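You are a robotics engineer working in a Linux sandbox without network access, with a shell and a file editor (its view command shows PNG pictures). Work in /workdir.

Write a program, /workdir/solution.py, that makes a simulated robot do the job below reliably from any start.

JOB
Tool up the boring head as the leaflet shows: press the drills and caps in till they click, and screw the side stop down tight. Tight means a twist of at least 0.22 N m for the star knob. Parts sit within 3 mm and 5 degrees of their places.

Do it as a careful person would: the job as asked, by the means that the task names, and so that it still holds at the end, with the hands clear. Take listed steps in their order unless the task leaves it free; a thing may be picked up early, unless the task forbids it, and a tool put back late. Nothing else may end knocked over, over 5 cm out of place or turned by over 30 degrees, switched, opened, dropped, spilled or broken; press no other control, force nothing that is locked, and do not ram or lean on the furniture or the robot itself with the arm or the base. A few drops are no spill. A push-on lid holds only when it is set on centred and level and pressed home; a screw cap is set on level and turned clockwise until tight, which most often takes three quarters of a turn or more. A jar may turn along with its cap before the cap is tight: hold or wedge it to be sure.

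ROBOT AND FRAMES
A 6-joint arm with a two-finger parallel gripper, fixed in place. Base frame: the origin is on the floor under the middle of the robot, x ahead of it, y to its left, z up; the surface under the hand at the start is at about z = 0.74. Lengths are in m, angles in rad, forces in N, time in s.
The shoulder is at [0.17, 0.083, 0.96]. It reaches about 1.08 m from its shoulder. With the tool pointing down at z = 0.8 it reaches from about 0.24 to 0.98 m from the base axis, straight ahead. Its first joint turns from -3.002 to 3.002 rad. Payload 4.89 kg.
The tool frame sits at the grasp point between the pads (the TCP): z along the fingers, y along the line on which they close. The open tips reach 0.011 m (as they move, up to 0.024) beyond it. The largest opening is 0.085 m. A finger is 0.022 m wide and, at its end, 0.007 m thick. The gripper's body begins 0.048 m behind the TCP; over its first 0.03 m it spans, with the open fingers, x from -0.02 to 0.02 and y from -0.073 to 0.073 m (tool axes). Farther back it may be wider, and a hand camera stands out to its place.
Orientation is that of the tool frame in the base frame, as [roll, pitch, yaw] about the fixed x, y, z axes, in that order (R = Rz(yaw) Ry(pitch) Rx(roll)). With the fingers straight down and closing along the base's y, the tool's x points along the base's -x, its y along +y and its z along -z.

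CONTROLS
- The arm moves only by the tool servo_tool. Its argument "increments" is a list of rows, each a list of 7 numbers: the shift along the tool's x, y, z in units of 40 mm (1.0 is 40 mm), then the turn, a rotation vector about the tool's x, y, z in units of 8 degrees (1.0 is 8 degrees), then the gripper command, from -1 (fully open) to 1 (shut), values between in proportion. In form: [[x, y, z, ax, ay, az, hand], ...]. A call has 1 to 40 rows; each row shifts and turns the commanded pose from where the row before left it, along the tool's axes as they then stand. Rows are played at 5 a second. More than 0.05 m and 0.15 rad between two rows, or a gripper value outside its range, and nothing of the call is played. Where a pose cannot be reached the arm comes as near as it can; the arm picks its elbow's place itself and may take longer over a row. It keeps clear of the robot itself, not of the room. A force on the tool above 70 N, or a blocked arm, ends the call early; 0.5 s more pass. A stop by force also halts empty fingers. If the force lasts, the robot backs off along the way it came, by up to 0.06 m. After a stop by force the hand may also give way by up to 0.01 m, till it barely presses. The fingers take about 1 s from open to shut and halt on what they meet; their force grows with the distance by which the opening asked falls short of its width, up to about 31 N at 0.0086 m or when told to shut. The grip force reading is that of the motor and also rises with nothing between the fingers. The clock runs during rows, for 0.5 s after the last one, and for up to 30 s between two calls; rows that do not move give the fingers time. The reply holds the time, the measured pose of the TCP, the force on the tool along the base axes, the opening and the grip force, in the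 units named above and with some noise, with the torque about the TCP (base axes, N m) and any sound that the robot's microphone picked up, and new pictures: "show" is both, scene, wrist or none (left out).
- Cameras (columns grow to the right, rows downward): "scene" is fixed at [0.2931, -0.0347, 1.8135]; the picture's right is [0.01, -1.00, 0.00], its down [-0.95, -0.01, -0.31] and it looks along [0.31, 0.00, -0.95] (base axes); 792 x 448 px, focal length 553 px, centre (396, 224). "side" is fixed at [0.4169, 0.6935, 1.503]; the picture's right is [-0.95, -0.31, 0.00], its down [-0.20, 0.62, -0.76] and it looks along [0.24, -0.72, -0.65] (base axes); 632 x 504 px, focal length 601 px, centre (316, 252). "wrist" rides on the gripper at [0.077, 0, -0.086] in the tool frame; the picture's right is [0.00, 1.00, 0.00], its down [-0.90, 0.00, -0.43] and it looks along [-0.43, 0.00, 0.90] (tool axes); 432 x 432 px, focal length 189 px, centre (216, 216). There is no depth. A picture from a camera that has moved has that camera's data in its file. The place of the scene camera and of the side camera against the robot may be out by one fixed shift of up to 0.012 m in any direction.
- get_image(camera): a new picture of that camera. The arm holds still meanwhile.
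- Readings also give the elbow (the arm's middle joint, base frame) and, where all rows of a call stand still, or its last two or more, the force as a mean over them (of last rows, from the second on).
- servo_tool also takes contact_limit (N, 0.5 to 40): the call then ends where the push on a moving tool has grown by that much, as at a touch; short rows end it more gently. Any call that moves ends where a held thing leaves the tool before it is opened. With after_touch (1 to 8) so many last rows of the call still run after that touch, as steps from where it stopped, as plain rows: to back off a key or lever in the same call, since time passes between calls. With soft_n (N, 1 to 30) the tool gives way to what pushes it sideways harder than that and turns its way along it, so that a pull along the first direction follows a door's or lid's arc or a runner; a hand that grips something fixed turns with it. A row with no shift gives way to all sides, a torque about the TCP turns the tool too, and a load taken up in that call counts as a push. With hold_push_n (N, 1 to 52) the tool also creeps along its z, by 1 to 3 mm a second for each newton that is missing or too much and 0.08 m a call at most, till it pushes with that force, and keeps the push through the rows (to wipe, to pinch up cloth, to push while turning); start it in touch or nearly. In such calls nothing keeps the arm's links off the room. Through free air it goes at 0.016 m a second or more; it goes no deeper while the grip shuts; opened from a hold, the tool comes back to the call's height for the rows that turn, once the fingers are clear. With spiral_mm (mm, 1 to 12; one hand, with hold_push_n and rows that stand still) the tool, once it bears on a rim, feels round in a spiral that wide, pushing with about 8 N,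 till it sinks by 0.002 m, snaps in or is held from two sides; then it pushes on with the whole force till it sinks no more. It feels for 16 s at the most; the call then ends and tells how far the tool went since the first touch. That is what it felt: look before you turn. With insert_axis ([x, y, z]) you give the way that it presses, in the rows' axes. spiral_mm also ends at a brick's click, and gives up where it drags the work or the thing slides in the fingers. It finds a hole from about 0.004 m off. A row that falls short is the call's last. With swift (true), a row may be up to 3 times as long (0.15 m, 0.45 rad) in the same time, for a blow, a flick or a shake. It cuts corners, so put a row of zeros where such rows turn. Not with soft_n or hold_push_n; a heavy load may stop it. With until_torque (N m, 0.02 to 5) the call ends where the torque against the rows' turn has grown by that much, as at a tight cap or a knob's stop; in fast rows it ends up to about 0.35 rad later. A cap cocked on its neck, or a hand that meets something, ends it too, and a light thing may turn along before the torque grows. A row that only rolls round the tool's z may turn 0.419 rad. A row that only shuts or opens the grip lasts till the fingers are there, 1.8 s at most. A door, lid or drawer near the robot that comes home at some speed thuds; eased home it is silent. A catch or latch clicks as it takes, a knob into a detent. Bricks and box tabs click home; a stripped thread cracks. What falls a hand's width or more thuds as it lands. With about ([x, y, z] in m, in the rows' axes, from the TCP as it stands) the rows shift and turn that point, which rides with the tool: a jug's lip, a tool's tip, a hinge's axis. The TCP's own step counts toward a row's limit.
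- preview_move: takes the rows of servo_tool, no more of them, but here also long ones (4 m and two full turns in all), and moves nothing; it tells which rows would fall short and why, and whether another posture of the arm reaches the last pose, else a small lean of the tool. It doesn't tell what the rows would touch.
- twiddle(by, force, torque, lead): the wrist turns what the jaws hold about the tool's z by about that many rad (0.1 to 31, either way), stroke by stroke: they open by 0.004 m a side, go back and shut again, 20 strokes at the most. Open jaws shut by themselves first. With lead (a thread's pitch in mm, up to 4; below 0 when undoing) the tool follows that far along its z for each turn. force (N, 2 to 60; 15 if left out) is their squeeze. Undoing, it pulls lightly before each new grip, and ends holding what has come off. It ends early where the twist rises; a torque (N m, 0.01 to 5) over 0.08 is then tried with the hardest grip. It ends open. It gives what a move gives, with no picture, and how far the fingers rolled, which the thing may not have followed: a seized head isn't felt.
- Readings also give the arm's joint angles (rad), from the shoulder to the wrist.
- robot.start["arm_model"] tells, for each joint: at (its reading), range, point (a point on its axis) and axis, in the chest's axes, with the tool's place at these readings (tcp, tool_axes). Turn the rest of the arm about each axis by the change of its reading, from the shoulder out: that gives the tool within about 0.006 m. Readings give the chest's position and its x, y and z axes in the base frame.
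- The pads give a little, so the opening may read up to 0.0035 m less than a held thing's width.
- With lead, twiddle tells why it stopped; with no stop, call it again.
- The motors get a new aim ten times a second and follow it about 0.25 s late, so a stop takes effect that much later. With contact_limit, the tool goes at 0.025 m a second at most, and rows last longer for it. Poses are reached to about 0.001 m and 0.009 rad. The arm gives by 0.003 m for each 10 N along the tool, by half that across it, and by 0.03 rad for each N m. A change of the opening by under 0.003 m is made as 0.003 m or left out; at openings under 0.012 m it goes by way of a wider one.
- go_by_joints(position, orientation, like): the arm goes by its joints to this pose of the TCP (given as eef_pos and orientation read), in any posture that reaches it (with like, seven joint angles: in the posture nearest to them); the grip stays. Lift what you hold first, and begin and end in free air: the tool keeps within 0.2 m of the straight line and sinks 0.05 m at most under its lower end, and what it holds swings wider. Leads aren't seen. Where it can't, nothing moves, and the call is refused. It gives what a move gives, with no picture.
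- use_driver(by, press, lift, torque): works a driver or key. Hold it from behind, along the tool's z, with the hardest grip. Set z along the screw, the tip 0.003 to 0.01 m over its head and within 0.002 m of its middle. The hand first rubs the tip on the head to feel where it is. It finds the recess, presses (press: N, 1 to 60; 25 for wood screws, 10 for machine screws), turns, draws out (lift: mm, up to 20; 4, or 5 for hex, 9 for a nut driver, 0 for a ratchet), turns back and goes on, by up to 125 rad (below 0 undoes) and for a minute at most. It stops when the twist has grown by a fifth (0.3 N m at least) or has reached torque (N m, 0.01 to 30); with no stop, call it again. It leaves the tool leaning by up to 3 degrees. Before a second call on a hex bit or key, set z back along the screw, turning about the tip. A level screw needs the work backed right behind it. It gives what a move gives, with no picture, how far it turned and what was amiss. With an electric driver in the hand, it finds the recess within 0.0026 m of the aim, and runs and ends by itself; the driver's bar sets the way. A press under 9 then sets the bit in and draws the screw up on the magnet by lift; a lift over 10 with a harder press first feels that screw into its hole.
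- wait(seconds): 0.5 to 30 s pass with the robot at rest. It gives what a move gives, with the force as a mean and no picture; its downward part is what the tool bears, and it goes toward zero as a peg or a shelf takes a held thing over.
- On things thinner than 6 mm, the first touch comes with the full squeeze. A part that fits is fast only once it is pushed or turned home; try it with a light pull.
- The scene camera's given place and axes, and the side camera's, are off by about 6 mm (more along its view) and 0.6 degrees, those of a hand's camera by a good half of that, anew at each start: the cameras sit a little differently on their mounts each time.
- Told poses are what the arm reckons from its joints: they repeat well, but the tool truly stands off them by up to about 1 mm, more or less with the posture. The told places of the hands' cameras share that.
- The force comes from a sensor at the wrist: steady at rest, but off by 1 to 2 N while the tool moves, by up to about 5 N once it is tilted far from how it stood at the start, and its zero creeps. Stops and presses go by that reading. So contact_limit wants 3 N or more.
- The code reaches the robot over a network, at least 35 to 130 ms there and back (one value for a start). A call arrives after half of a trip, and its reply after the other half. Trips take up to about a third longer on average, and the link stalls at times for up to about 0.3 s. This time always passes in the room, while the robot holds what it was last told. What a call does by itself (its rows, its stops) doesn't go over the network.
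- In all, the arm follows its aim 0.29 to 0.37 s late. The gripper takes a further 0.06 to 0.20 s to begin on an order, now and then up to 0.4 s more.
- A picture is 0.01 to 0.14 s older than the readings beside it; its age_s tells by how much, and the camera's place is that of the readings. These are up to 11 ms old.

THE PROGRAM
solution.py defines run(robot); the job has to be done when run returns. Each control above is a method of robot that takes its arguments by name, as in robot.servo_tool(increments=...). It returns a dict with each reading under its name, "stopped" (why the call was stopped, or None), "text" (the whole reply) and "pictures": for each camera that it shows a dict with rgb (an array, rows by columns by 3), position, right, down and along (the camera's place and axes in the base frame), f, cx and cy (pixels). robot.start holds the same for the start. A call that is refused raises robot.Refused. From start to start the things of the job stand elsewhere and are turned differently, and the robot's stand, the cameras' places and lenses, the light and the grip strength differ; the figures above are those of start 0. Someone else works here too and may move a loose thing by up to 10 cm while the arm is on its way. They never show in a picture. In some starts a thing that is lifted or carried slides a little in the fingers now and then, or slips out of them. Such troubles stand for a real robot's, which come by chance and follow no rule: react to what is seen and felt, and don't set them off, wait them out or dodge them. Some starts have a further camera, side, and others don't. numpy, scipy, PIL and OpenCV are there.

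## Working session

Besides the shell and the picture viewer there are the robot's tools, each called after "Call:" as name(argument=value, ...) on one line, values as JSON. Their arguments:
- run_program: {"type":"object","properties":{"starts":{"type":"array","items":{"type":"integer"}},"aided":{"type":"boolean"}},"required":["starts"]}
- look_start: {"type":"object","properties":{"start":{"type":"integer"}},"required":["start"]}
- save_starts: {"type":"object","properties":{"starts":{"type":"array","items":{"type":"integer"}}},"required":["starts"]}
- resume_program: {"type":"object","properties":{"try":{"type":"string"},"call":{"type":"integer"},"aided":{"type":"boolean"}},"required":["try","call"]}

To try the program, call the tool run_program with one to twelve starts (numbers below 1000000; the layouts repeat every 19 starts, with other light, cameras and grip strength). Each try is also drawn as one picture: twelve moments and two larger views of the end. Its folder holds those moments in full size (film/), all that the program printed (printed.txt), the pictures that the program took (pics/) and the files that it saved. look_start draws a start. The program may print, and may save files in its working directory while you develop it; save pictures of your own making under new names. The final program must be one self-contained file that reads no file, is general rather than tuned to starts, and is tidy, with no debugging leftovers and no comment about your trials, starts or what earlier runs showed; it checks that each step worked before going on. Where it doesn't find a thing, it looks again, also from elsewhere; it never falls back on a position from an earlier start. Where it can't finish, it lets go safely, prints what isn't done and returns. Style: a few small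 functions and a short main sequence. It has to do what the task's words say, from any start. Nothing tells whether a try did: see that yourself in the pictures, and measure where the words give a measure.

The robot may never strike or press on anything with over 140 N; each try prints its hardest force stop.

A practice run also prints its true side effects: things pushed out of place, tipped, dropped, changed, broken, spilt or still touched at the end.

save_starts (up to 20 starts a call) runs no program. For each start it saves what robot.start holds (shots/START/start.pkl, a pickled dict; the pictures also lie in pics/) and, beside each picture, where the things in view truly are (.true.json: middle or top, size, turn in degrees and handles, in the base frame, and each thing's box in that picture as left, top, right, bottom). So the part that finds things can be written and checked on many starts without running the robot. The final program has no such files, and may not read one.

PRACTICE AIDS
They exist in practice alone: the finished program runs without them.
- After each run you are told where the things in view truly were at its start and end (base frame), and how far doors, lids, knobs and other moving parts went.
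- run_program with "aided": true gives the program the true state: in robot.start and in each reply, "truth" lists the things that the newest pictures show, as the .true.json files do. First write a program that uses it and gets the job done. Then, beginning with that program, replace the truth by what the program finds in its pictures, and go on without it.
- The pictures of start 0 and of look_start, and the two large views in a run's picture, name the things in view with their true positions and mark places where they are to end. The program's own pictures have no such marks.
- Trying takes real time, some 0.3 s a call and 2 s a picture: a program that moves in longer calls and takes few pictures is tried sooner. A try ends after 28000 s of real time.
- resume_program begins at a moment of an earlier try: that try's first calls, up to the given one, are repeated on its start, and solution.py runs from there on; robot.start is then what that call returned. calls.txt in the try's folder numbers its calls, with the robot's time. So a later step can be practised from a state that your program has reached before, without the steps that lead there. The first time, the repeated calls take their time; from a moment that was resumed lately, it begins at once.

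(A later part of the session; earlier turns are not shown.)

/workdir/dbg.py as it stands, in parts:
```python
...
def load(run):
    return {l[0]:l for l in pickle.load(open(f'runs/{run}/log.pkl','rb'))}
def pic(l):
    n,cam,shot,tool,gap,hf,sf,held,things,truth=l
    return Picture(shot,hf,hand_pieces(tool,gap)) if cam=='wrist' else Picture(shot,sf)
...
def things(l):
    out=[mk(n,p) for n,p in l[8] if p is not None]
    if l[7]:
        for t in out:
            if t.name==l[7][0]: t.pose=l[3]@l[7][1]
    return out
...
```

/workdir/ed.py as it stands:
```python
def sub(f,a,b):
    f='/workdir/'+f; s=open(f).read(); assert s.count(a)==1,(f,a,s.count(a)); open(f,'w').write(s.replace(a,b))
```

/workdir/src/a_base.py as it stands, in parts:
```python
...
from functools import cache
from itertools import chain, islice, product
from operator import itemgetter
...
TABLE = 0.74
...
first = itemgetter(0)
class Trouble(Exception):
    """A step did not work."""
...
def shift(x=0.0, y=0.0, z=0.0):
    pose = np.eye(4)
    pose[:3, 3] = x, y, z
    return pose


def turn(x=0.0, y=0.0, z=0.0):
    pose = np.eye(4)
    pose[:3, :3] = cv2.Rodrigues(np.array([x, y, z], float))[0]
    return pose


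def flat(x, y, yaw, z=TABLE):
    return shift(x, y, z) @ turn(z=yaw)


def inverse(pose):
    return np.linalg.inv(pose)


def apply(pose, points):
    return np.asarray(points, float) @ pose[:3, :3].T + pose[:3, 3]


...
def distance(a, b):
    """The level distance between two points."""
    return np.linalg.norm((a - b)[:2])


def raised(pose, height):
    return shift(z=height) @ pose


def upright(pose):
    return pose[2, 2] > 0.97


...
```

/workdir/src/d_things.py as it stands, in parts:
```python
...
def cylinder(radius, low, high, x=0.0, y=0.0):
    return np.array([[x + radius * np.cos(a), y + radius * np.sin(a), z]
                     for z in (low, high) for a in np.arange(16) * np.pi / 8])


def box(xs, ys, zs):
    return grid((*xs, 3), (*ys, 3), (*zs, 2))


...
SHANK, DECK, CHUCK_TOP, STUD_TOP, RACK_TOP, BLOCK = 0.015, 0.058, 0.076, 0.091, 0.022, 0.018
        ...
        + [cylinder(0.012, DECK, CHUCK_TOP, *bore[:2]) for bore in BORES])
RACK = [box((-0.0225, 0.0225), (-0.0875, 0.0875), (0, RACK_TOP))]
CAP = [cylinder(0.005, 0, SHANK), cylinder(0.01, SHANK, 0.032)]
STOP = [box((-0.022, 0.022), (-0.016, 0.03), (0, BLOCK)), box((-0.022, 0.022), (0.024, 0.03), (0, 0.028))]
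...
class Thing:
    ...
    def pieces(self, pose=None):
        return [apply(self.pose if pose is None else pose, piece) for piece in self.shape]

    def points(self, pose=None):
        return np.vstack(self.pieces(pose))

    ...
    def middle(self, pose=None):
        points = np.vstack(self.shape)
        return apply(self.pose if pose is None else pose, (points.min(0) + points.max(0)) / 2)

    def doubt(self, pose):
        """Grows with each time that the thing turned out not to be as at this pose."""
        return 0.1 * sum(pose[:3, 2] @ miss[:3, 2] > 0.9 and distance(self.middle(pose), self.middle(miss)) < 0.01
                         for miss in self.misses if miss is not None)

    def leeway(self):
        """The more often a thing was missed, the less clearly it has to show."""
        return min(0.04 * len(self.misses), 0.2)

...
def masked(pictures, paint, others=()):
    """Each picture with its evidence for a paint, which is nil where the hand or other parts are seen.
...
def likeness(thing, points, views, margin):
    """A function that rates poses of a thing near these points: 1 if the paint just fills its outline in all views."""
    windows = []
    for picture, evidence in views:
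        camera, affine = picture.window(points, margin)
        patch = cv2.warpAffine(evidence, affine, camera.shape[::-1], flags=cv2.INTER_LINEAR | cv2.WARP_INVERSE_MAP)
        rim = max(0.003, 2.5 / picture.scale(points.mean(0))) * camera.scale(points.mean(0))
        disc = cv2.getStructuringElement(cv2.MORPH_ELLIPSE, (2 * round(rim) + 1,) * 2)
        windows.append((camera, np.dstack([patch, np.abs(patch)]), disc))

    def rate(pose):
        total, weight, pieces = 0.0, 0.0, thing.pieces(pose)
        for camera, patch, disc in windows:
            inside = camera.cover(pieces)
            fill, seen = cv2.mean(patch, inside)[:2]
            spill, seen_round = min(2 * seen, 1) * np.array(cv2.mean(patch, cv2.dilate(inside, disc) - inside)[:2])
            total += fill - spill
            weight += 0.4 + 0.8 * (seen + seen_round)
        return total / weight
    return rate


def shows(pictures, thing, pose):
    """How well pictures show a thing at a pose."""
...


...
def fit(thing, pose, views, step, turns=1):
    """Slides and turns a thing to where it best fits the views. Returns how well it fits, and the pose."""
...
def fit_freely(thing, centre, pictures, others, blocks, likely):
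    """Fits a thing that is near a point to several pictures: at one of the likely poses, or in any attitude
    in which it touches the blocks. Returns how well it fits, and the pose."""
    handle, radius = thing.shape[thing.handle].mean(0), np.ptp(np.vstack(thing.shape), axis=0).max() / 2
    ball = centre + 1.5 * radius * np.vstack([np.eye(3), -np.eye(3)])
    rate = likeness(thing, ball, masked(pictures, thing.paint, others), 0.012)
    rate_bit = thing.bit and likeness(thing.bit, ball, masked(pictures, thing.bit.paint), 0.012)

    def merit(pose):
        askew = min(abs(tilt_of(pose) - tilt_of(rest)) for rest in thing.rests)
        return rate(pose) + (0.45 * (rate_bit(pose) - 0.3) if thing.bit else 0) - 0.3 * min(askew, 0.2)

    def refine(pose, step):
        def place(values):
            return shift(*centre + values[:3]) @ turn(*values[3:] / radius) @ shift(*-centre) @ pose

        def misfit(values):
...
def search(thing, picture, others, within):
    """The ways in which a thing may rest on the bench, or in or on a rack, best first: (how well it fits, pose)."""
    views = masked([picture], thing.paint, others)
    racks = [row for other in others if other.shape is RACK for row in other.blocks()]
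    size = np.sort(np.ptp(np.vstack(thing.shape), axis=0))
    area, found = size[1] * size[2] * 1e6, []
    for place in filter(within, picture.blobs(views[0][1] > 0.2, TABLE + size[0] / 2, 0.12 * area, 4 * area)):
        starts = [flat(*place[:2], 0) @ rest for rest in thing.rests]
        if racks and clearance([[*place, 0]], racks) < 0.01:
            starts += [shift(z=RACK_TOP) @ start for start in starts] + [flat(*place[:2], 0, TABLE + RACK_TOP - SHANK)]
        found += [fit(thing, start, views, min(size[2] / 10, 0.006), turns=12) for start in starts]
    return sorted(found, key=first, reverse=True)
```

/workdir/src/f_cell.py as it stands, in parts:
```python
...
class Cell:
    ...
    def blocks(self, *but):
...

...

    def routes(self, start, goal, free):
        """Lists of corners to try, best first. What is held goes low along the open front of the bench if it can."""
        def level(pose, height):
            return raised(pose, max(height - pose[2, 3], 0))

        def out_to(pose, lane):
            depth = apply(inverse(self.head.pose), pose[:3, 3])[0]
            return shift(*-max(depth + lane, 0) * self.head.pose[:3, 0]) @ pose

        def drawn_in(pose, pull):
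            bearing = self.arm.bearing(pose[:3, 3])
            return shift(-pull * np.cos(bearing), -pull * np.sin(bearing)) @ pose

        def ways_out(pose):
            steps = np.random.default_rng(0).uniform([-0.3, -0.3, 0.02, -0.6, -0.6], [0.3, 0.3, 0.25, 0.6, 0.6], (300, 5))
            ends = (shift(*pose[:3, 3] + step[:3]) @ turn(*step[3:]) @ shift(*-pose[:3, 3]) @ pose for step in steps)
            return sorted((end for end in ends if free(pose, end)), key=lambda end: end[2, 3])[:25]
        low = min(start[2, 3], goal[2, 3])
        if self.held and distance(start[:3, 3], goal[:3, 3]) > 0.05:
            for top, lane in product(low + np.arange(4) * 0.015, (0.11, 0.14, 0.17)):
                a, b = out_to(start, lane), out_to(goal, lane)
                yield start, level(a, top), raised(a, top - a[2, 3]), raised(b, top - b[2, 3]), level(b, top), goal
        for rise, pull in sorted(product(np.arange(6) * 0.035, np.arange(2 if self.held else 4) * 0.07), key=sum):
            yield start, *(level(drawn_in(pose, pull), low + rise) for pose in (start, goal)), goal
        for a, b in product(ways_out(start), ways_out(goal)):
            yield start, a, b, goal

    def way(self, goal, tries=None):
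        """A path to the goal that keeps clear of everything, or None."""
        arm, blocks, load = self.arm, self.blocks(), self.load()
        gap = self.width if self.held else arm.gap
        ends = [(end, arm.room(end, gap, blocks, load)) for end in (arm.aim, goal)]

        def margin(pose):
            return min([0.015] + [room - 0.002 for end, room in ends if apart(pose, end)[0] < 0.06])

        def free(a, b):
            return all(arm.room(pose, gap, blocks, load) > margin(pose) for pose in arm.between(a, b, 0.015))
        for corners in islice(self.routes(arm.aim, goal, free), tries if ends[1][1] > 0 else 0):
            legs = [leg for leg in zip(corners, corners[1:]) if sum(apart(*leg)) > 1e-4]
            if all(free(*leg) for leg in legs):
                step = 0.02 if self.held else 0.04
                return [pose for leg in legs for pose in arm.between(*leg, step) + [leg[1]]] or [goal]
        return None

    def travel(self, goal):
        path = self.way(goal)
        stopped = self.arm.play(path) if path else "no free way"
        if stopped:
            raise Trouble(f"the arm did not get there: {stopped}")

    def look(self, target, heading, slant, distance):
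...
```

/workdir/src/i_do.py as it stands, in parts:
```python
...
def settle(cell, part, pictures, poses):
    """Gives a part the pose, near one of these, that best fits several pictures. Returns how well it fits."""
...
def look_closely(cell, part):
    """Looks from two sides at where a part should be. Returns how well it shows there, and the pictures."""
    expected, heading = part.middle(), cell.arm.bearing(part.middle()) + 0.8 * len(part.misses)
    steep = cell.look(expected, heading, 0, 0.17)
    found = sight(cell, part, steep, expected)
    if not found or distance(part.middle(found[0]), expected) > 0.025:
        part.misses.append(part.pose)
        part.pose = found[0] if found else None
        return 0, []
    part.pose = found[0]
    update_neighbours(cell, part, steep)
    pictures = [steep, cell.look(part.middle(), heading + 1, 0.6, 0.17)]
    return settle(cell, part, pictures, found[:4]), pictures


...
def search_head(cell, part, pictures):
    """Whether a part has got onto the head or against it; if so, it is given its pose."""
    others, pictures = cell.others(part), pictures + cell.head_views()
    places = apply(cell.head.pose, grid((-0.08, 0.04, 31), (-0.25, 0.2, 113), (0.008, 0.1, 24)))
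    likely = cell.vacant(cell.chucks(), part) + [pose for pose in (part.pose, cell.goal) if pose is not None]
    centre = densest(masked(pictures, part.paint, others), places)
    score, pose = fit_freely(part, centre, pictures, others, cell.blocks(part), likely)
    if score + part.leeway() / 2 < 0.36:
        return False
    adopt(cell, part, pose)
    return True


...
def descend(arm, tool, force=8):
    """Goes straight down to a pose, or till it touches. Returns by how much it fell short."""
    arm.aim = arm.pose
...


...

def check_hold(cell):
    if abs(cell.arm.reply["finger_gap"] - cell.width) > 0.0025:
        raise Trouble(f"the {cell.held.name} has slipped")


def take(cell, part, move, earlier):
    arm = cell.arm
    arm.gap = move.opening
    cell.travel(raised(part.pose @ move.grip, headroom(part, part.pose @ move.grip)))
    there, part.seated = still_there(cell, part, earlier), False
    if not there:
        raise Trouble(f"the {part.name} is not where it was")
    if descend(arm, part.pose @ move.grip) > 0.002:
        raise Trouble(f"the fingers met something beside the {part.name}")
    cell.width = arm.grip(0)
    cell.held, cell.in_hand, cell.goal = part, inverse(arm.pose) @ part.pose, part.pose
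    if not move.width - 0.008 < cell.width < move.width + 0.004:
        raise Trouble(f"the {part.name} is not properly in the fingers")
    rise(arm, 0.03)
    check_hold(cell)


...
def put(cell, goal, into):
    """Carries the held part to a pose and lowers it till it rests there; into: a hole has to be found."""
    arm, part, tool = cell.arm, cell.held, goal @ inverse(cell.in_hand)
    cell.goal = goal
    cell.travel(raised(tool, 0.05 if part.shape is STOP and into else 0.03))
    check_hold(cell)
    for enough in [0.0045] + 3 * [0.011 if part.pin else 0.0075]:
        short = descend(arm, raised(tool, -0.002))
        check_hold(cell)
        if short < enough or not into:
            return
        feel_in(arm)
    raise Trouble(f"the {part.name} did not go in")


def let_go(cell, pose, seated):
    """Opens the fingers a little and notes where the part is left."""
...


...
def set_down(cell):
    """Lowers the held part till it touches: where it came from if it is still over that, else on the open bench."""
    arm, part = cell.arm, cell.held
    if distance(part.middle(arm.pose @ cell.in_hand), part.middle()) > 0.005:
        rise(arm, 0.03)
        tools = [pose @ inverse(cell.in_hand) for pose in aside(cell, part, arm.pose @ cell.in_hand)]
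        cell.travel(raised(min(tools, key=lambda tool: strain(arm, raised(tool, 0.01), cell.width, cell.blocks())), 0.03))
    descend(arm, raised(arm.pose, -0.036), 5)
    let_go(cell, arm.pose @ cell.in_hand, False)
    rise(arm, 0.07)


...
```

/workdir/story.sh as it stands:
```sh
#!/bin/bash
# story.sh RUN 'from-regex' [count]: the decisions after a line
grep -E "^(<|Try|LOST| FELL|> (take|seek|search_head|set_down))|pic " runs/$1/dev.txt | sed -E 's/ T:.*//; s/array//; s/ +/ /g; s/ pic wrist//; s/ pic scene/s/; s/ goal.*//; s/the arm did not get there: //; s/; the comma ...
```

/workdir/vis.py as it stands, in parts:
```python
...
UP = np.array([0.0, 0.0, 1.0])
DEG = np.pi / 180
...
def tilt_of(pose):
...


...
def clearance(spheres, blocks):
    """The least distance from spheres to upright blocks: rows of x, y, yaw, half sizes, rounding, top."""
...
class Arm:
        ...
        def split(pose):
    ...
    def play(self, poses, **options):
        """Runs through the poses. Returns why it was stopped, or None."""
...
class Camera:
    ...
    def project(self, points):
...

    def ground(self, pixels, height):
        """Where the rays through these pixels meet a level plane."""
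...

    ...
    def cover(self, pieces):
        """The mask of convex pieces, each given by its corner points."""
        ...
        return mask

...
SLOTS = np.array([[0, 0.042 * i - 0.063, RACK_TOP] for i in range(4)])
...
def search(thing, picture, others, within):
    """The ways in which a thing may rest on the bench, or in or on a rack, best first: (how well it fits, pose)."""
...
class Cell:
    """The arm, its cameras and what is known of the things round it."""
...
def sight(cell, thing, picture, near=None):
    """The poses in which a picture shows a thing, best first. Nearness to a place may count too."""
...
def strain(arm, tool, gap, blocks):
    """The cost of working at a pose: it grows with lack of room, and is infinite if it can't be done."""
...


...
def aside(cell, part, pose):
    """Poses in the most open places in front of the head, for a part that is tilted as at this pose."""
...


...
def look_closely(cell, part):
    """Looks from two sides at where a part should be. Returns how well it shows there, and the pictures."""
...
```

```bash
cd /workdir && python - <<'E'
from ed import sub
s=open('src/f_cell.py').read()
a=s.index('    def routes(self'); b=s.index('    def way(self')
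s=s[:a]+'''    def low_routes(self, start, goal):
        """Lists of corners that keep what is held just above the bench, in lanes beside the head."""
        def at(pose, x, y, z):
            return shift(*apply(self.head.pose, [x, y, 0])[:2] - pose[:2, 3], z - pose[2, 3]) @ pose
        (x0, y0, _), (x1, y1, _) = apply(inverse(self.head.pose), [start[:3, 3], goal[:3, 3]])
        z0, z1 = start[2, 3], goal[2, 3]
        lanes = [(min(x0, x), y0, min(x1, x)) for x in (-0.11, -0.14, -0.17)]
        if x0 > 0.05:
            ends = sorted((0.21, 0.27, -0.27, -0.33), key=lambda y: abs(y - y0) + abs(y - y1))
            lanes = [(x0, y0, x0)] + lanes + [(x0, y, min(x1, -0.11)) for y in ends]
        for z, (xa, y, xb) in product(min(z0, z1) + np.arange(4) * 0.015, lanes):
            yield (start, at(start, xa, y0, max(z, z0)), at(start, xa, y0, z), at(start, xa, y, z), at(start, xb, y, z),
                   at(goal, xb, y1, z), at(goal, xb, y1, max(z, z1)), goal)

    def routes(self, start, goal, free):
        """Lists of corners to try, best first."""
        def drawn_in(pose, pull, height):
            bearing = self.arm.bearing(pose[:3, 3])
            return shift(-pull * np.cos(bearing), -pull * np.sin(bearing), max(height - pose[2, 3], 0)) @ pose

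        def ways_out(pose):
            steps = np.random.default_rng(0).uniform([-0.3, -0.3, 0.02, -0.6, -0.6], [0.3, 0.3, 0.25, 0.6, 0.6], (300, 5))
            ends = (shift(*pose[:3, 3] + step[:3]) @ turn(*step[3:]) @ shift(*-pose[:3, 3]) @ pose for step in steps)
            return sorted((end for end in ends if free(pose, end)), key=lambda end: end[2, 3])[:25]
        if self.held and distance(start[:3, 3], goal[:3, 3]) > 0.05:
            yield from self.low_routes(start, goal)
        for rise, pull in sorted(product(np.arange(6) * 0.035, np.arange(2 if self.held else 4) * 0.07), key=sum):
            yield start, *(drawn_in(pose, pull, min(start[2, 3], goal[2, 3]) + rise) for pose in (start, goal)), goal
        for a, b in product(ways_out(start), ways_out(goal)):
            yield start, a, b, goal

'''+s[b:]
open('src/f_cell.py','w').write(s)
sub('src/f_cell.py','''        path = self.way(goal)
        stopped = self.arm.play(path) if path else "no free way"
        if stopped:
            raise Trouble(f"the arm did not get there: {stopped}")
''','''        """Goes to a pose. A held part that slides down might catch in its hole, so near both ends it feels its way."""
        path, ends = self.way(goal), [self.arm.aim[:3, 3], goal[:3, 3]]
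        if not path:
            raise Trouble("there is no free way")
        for near, poses in groupby(path, lambda pose: self.held and min(distance(pose[:3, 3], end) for end in ends) < 0.02):
            stopped = self.arm.play(list(poses), **({"contact_limit": 12} if near else {}))
            if stopped:
                raise Trouble(f"the arm was stopped: {stopped}")
            self.check_hold()

    def check_hold(self):
        if self.held and abs(self.arm.reply["finger_gap"] - self.width) > 0.0025:
            raise Trouble(f"the {self.held.name} has slipped")
''')
sub('src/a_base.py','import chain, islice','import chain, groupby, islice')
sub('src/i_do.py','''def check_hold(cell):
    if abs(cell.arm.reply["finger_gap"] - cell.width) > 0.0025:
        raise Trouble(f"the {cell.held.name} has slipped")


''','')
sub('src/i_do.py','''        raise Trouble(f"the {part.name} is not properly in the fingers")
    rise(arm, 0.03)
    check_hold(cell)
''','''        raise Trouble(f"the {part.name} is not properly in the fingers")
''')
sub('src/i_do.py','''    """Carries the held part to a pose and lowers it till it rests there; into: a hole has to be found."""
    arm, part, tool = cell.arm, cell.held, goal @ inverse(cell.in_hand)
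    cell.goal = goal
    cell.travel(raised(tool, 0.05 if part.shape is STOP and into else 0.03))
    check_hold(cell)
''','''    """Lifts the held part, carries it to a pose and lowers it till it rests there; into: a hole has to be found."""
    arm, part, tool = cell.arm, cell.held, goal @ inverse(cell.in_hand)
    rise(arm, 0.03)
    cell.check_hold()
    cell.goal = goal
    cell.travel(raised(tool, 0.05 if part.shape is STOP and into else 0.03))
''')
sub('src/i_do.py','''        check_hold(cell)
        if short''','''        cell.check_hold()
        if short''')
sub('src/i_do.py','''    if distance(part.middle(arm.pose @ cell.in_hand), part.middle()) > 0.005:
        rise(arm, 0.03)
        tools = [pose @ inverse(cell.in_hand) for pose in aside(cell, part, arm.pose @ cell.in_hand)]
        cell.travel(raised(min(tools, key=lambda tool: strain(arm, raised(tool, 0.01), cell.width, cell.blocks())), 0.03))
    descend(arm, raised(arm.pose, -0.036), 5)
    let_go(cell, arm.pose @ cell.in_hand, False)
    rise(arm, 0.07)
''','''    pose = part.pose
    if distance(part.middle(arm.pose @ cell.in_hand), part.middle()) > 0.005:
        rise(arm, 0.03)
        pose = min(aside(cell, part, arm.pose @ cell.in_hand),
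                   key=lambda pose: strain(arm, raised(pose, 0.01) @ inverse(cell.in_hand), cell.width, cell.blocks()))
        cell.travel(raised(pose, 0.03) @ inverse(cell.in_hand))
    descend(arm, raised(arm.pose, -0.036), 5)
    let_go(cell, pose, False)
    rise(arm, 0.07)
''')
# likeness: standing drills, bit colour
sub('src/d_things.py','''    def points(self, pose=None):''','''    def plain(self, pose):
        """Its pieces that surely show: the polished body of a standing drill may just mirror the bench."""
        return [apply(pose, COLLAR), *self.bit.pieces(pose)] if self.bit and upright(pose) else self.pieces(pose)

    def points(self, pose=None):''')
sub('src/d_things.py','''RACK = [box(''','''COLLAR = cylinder(0.0095, 0.038, 0.039)
RACK = [box(''')
sub('src/d_things.py','''        total, weight, pieces = 0.0, 0.0, thing.pieces(pose)
        for camera, patch, disc in windows:
            inside = camera.cover(pieces)
            fill, seen = cv2.mean(patch, inside)[:2]
''','''        total, weight, pieces, plain = 0.0, 0.0, thing.pieces(pose), thing.plain(pose)
        for camera, patch, disc in windows:
            inside = camera.cover(pieces)
            fill, seen = cv2.mean(patch, inside if len(plain) == len(pieces) else camera.cover(plain))[:2]
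''')
sub('src/d_things.py','''        return total / weight
    return rate
''','''        return total / weight + (0.45 * (rate_bit(pose) - 0.4) if thing.bit else 0)
    return rate
''')
sub('src/d_things.py','''    windows = []
    for picture, evidence in views:
''','''    rate_bit = thing.bit and likeness(thing.bit, points, masked(map(first, views), thing.bit.paint), margin)
    windows = []
    for picture, evidence in views:
''')
sub('src/d_things.py','''    rate_bit = thing.bit and likeness(thing.bit, ball, masked(pictures, thing.bit.paint), 0.012)

''','''
''')
sub('src/d_things.py','return rate(pose) + (0.45 * (rate_bit(pose) - 0.3) if thing.bit else 0) - 0.3 * min(askew, 0.2)','return rate(pose) - 0.3 * min(askew, 0.2)')
sub('src/d_things.py','''        starts = [flat(*place[:2], 0) @ rest for rest in thing.rests]
        if racks and clearance([[*place, 0]], racks) < 0.01:
            starts += [shift(z=RACK_TOP) @ start for start in starts] + [flat(*place[:2], 0, TABLE + RACK_TOP - SHANK)]
        found += [fit(thing, start, views, min(size[2] / 10, 0.006), turns=12) for start in starts]
''','''        rests = [raised(rest, TABLE) for rest in thing.rests]
        if racks and clearance([[*place, 0]], racks) < 0.02:
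            rests += [raised(rest, RACK_TOP) for rest in rests] + [shift(z=TABLE + RACK_TOP - SHANK)]
        for rest in rests:
            spot = picture.ground(picture.project(place), np.vstack(thing.plain(rest))[:, 2].mean())
            turns = 1 if thing.pin and abs(rest[2, 2]) > 0.99 else 12
            found.append(fit(thing, shift(*spot[:2]) @ rest, views, min(size[2] / 10, 0.006), turns))
''')
sub('src/i_do.py','part.leeway() / 2 < 0.36','part.leeway() / 2 < 0.33')
sub('src/i_do.py','''    found = sight(cell, part, steep, expected)
    if not found or''','''    found = sight(cell, part, steep, expected)
    if not found and shows([steep], part, part.pose) - part.doubt(part.pose) > 0.4:
        found = [part.pose]
    if not found or''')
sub('src/i_do.py','''    return settle(cell, part, pictures, found[:4]), pictures''','''    poses = [pose for pose in found if distance(part.middle(pose), part.middle()) < 0.04]
    return settle(cell, part, pictures, poses[:5]), pictures''')
E
./build.sh dev.py; cat drops.py | head -30; cat t_drop.py
```

```text
from vis import *
import pickle, glob, re
def cases():
    out=[]
    for d in sorted(glob.glob('runs/016_start*')):
        s=int(d.split('start')[1]); L={l[0]:l for l in pickle.load(open(d+'/log.pkl','rb'))}
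        lines=open(d+'/dev.txt').read().split('\n')
        for i,l in enumerate(lines):
            if l.startswith('DROP'):
                name=re.match(r'DROP (\D+) \d',l).group(1)
                pics=lambda ls:[int(x.split()[0]) for x in ls if ' pic ' in x]
                before=pics(lines[i-3:i]); j=i+1
                while j<len(lines) and lines[j].startswith('  ') and j<i+(3 if 'drill' in name else 5): j+=1
                after=pics(lines[i+1:j])
                if not after: continue
                rel=np.array(eval(re.search(r'-> (\[.*?\])',l).group(1)))/1e3
                head=L[after[0]][8][0][1]; c=apply(head,rel)
                t=min(L[after[0]][9],key=lambda t:np.linalg.norm(t['centre']-c))
                out.append(dict(s=s,name=name,high=L[before[0]],scene=L[before[1]],close=[L[n] for n in after],centre=np.array(t['centre']),tilt=t['tilt'],yaw=t['yaw'],rel=rel,truth=L[after[0]][9]))
    return out
if __name__=='__main__':
    pickle.dump(cases(),open('drops.pkl','wb'))
from dbg import *
import time
C=pickle.load(open('drops.pkl','rb'))
def tilt(p): return round(np.degrees(np.arccos(np.clip(p[2,2],-1,1))))
for c in C:
    if sys.argv[1] not in c['name']: continue
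    near=min([distance(np.array(t['centre']),c['centre']) for t in c['truth'] if t['name']!='leaflet' and np.linalg.norm(t['centre']-c['centre'])>1e-3 and t['centre'][2]<0.76]+[1])
    if 'drill' in c['name'] and (near<0.06 or c['centre'][2]>0.81): continue
    part=mk(c['name']); out=[]
    for key in sys.argv[2].split(','):
        l=c[key] if key!='close' else c['close'][0]
        others=[t for t in things(l) if t.name!=c['name']]
        t0=time.time(); p=pic(l)
        f=search(part,p,others,lambda q:distance(q,c['centre'])<0.04)
        if not f: out.append(f'{key} none'); continue
        e=(part.middle(f[0][1])-c['centre'])*1e3
        o=f"{key} {f[0][0]:.2f} t{tilt(f[0][1])} e{np.round(e).astype(int).tolist()}"+(f" ({f[1][0]:.2f} t{tilt(f[1][1])})" if len(f)>1 else '')
        if key=='close' and len(c['close'])>1:
            views=masked([p,pic(c['close'][1])],part.paint,others)
            g=sorted([fit(part,q,views,0.002) for _,q in f],key=first,reverse=True)
            e=(part.middle(g[0][1])-c['centre'])*1e3
            fr=fit_freely(part,g[0][1],views)
            o+=f" two {g[0][0]:.2f} t{tilt(g[0][1])} e{np.round(e).astype(int).tolist()} ({g[1][0]:.2f} t{tilt(g[1][1])}) free {fr[0]:.2f} t{tilt(fr[1])} e{np.round((part.middle(fr[1])-c['centre'])*1e3).astype(int).tolist()}"
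        out.append(o)
    print(c['s'],''.join(w[0] for w in c['name'].split()),f"T{c['tilt']} z{c['centre'][2]*1e3-740:.0f}",' | '.join(out))
```

```bash
cd /workdir && cat > t_loc.py <<'E'
# t_loc.py regex RUNNUM...: look_closely offline on logged picture pairs against the truth
from dbg import *
import re,glob,time,os
from multiprocessing import Pool
class Fake:
    held=None
    def __init__(s,l,q):
        s.things=things(l); s.head=s.things[0]; s.q=q; s.arm=s
        s.slots=[t.pose@shift(*x-SHANK*UP) for t in s.things if t.name=='rack' for x in SLOTS]
        for t in s.things: t.seated=True
    def bearing(s,p): return 0
    def look(s,*a): return s.q.pop(0)
    others=Cell.others; blocks=Cell.blocks; chucks=Cell.chucks; within=Cell.within; vacant=Cell.vacant
def run1(run):
    T=open(f'runs/{run}/dev.txt').read().split('\n'); L=None; out=[]
    for i,l in enumerate(T):
        if l.startswith('> settle') and re.search(sys.argv[1],l) and not any(x.startswith('> still') for x in T[i-2:i]):
            name=l[9:]; ns=[int(x.split()[0]) for x in T[max(i-6,0):i] if ' pic wrist' in x][-2:]
            if len(ns)<2: continue
            L=L or load(run); c=Fake(L[ns[0]],[pic(L[n]) for n in ns]); part=next((t for t in c.things if t.name==name),None)
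            if part is None or not L[ns[1]][9]: continue
            tr=[t for t in L[ns[1]][9] if t['name']==name or name[-3:]==t['name'][-3:]=='cap']
            if not tr: continue
            t=min(tr,key=lambda t:np.linalg.norm(t['centre']-part.middle()))
            if distance(np.array(t['centre']),part.middle())>0.04 or t['centre'][2]>0.805: continue
            t0=time.time(); s,_=look_closely(c,part)
            m=re.search(r'< settle (\S+) \(array\(\[(.*?)\]\), (\d+)',T[i+1]); old=(float(m[1]),np.linalg.norm(np.array(eval(m[2]))-t['centre'])*1e3,abs(int(m[3])-t['tilt']))
            new=(s,99,99) if part.pose is None else (s,np.linalg.norm(part.middle()-t['centre'])*1e3,abs(tilt_of(part.pose)/DEG-t['tilt']))
            out.append((run,ns,name,t['tilt'],old,new,time.time()-t0))
    return out
if __name__=='__main__':
    cv2.setNumThreads(1)
    runs=[d[5:] for r in sys.argv[2:] for d in sorted(glob.glob(f'runs/{r}*')) if os.path.exists(d+'/log.pkl')]
    with Pool(2) as p: R=sum(p.map(run1,runs,1),[])
    bad=lambda v:v[1]>3.5 or v[2]>7
    for r in R:
        if bad(r[5]) or r[5][0]<0.65: print(r[0],r[1],r[2],r[3],'old',np.round(r[4],2),'new',np.round(r[5],2))
    for k in (4,5):
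        v=np.array([r[k] for r in R]); print(len(R),'bad',sum(map(bad,v)),'score',np.percentile(v[:,0],[5,25,50]).round(2),'err',np.percentile(v[:,1],[50,90]).round(2))
    print('cpu',np.mean([r[6] for r in R]))
E
OMP_NUM_THREADS=1 timeout 570 python t_loc.py drill 017 022 023
```

```text
022_start50 [119, 121] thick orange drill 93 old [0.85 3.16 0.  ] new [1.04 3.67 0.  ]
022_start56 [160, 163] medium orange drill 0 old [  0.26  22.18 143.  ] new [0.73 7.39 0.  ]
023_start131 [69, 71] thick orange drill 30 old [0.57 3.16 5.  ] new [ 0.49 13.07 30.  ]
79 bad 4 score [0.67 0.82 0.85] err [1.17 2.9 ]
79 bad 3 score [0.81 0.9  0.98] err [1.28 2.34]
cpu 1.1485479934306084
```

```bash
cd /workdir && OMP_NUM_THREADS=1 python tv.py 023_start131 "thick orange drill" 53 55 57 69 71 73; cp v/a.png v/b.png;  OMP_NUM_THREADS=1 python tv.py 022_start56 "medium orange drill" 158 160 163 165; python -c "
import cv2,numpy as np
a,b=cv2.imread('v/a.png'),cv2.imread('v/b.png'); a=np.pad(a,((0,0),(0,b.shape[1]-a.shape[1]),(0,0))); cv2.imwrite('v/a.png',np.vstack([b,a]))"; ./story.sh 023_start131 "take thick orange" 30 | sed 's/thick orange drill/X/g'
```

```text
> take X| 46|< still_there 1.0 (([ 0.8998, -0.2442, 0.786 ]), 0)|Try 1: the X has slipped.| 53| 55| 57|> search_head X| 59| 61| 63| 65|< search_head 0.0 None|> seek X| 67s|< seek (([ 0.9295, -0.2723, 0.7495]), 93)| 69| 71|< settle 0.5691 (([ 0.9103, -0.2538, 0.7895]), 35)|< locate (([ 0.9103, -0.2538, 0.7895]), 35)|< last=True leans 0 35 width 19.0 open 35.0|> take X| 73|< still_there 1.0 (([ 0.9103, -0.2538, 0.7895]), 35)|< press -0.0003 (([ 0.8752, -0.0344, 0.8402]), 0)|< last=True leans 0 0 width 18.8 open 34.8|> take medium orange drill| 89|< still_there 1.0 (([ 0.8997, -0.2022, 0.786 ]), 0)|< press -0.0006 (([0.8753, 0.1576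, 0.8402]), 0)|
```

View /workdir/v/a.png

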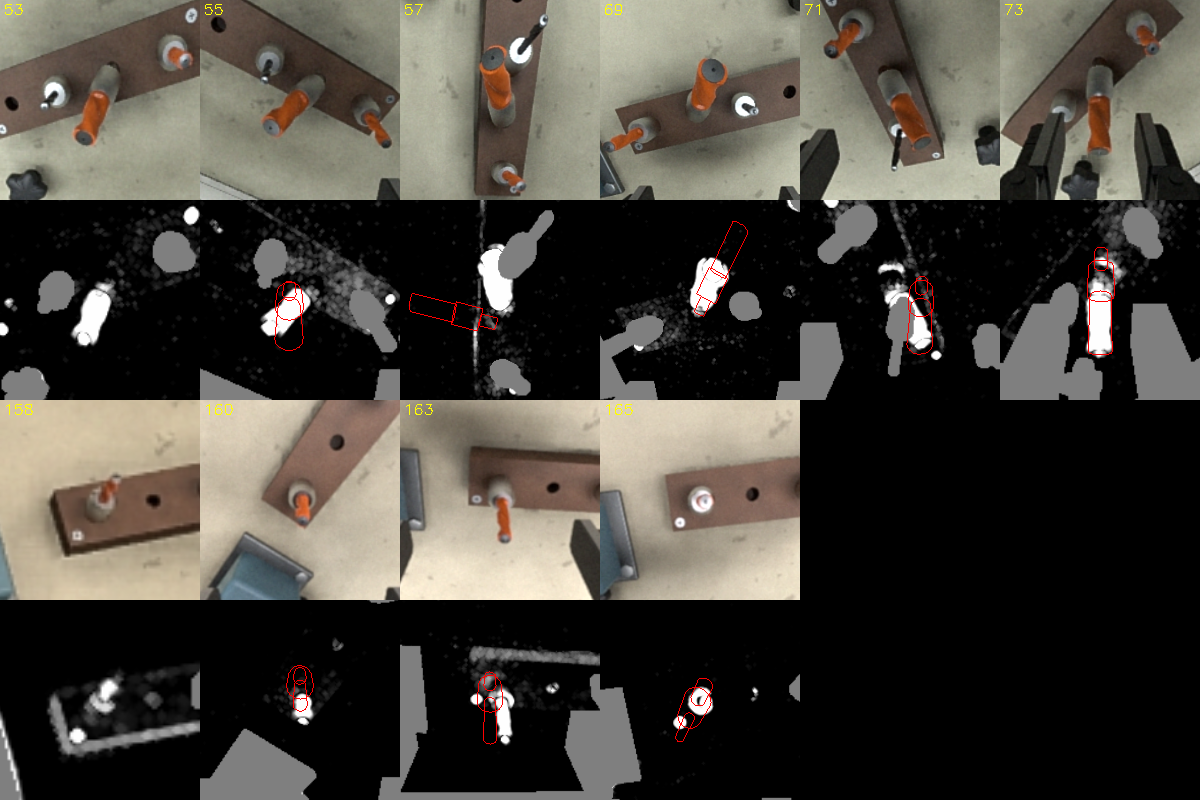

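```bash
cd /workdir; ls; wc -l src/*
```

```text
build.sh
cal.pkl
cells.pkl
data.py
dbg.py
dev.py
drops.pkl
drops.py
ed.py
exp_drop.py
falls.py
geo.py
hv.py
last.py
lib0.py
mont.py
npif.py
pics
racks.pkl
racks2.pkl
raw.py
runs
shots
slides.py
slips.py
solution.py
src
stack.py
start0
story.sh
stress.py
stress2.py
stress3.py
t_card.py
t_col.py
t_collect.py
t_drills.py
t_drills2.py
t_drills3.py
t_drop.py
t_drop2.py
t_fall.py
t_find.py
t_flip.py
t_free.py
t_grip.py
t_head.py
t_head2.py
t_lay.py
t_loc.py
t_null.py
t_plan.py
t_rack.py
t_scene.py
t_sh.py
t_solution_collect_backup.py
t_st.py
t_stop.py
t_tight.py
t_tight2.py
t_v.py
track.py
tv.py
v
vis.py
   91 src/a_base.py
  148 src/b_arm.py
  118 src/c_pic.py
  243 src/d_things.py
   74 src/e_head.py
  154 src/f_cell.py
  128 src/g_survey.py
  109 src/h_plan.py
  332 src/i_do.py
 1397 total
```

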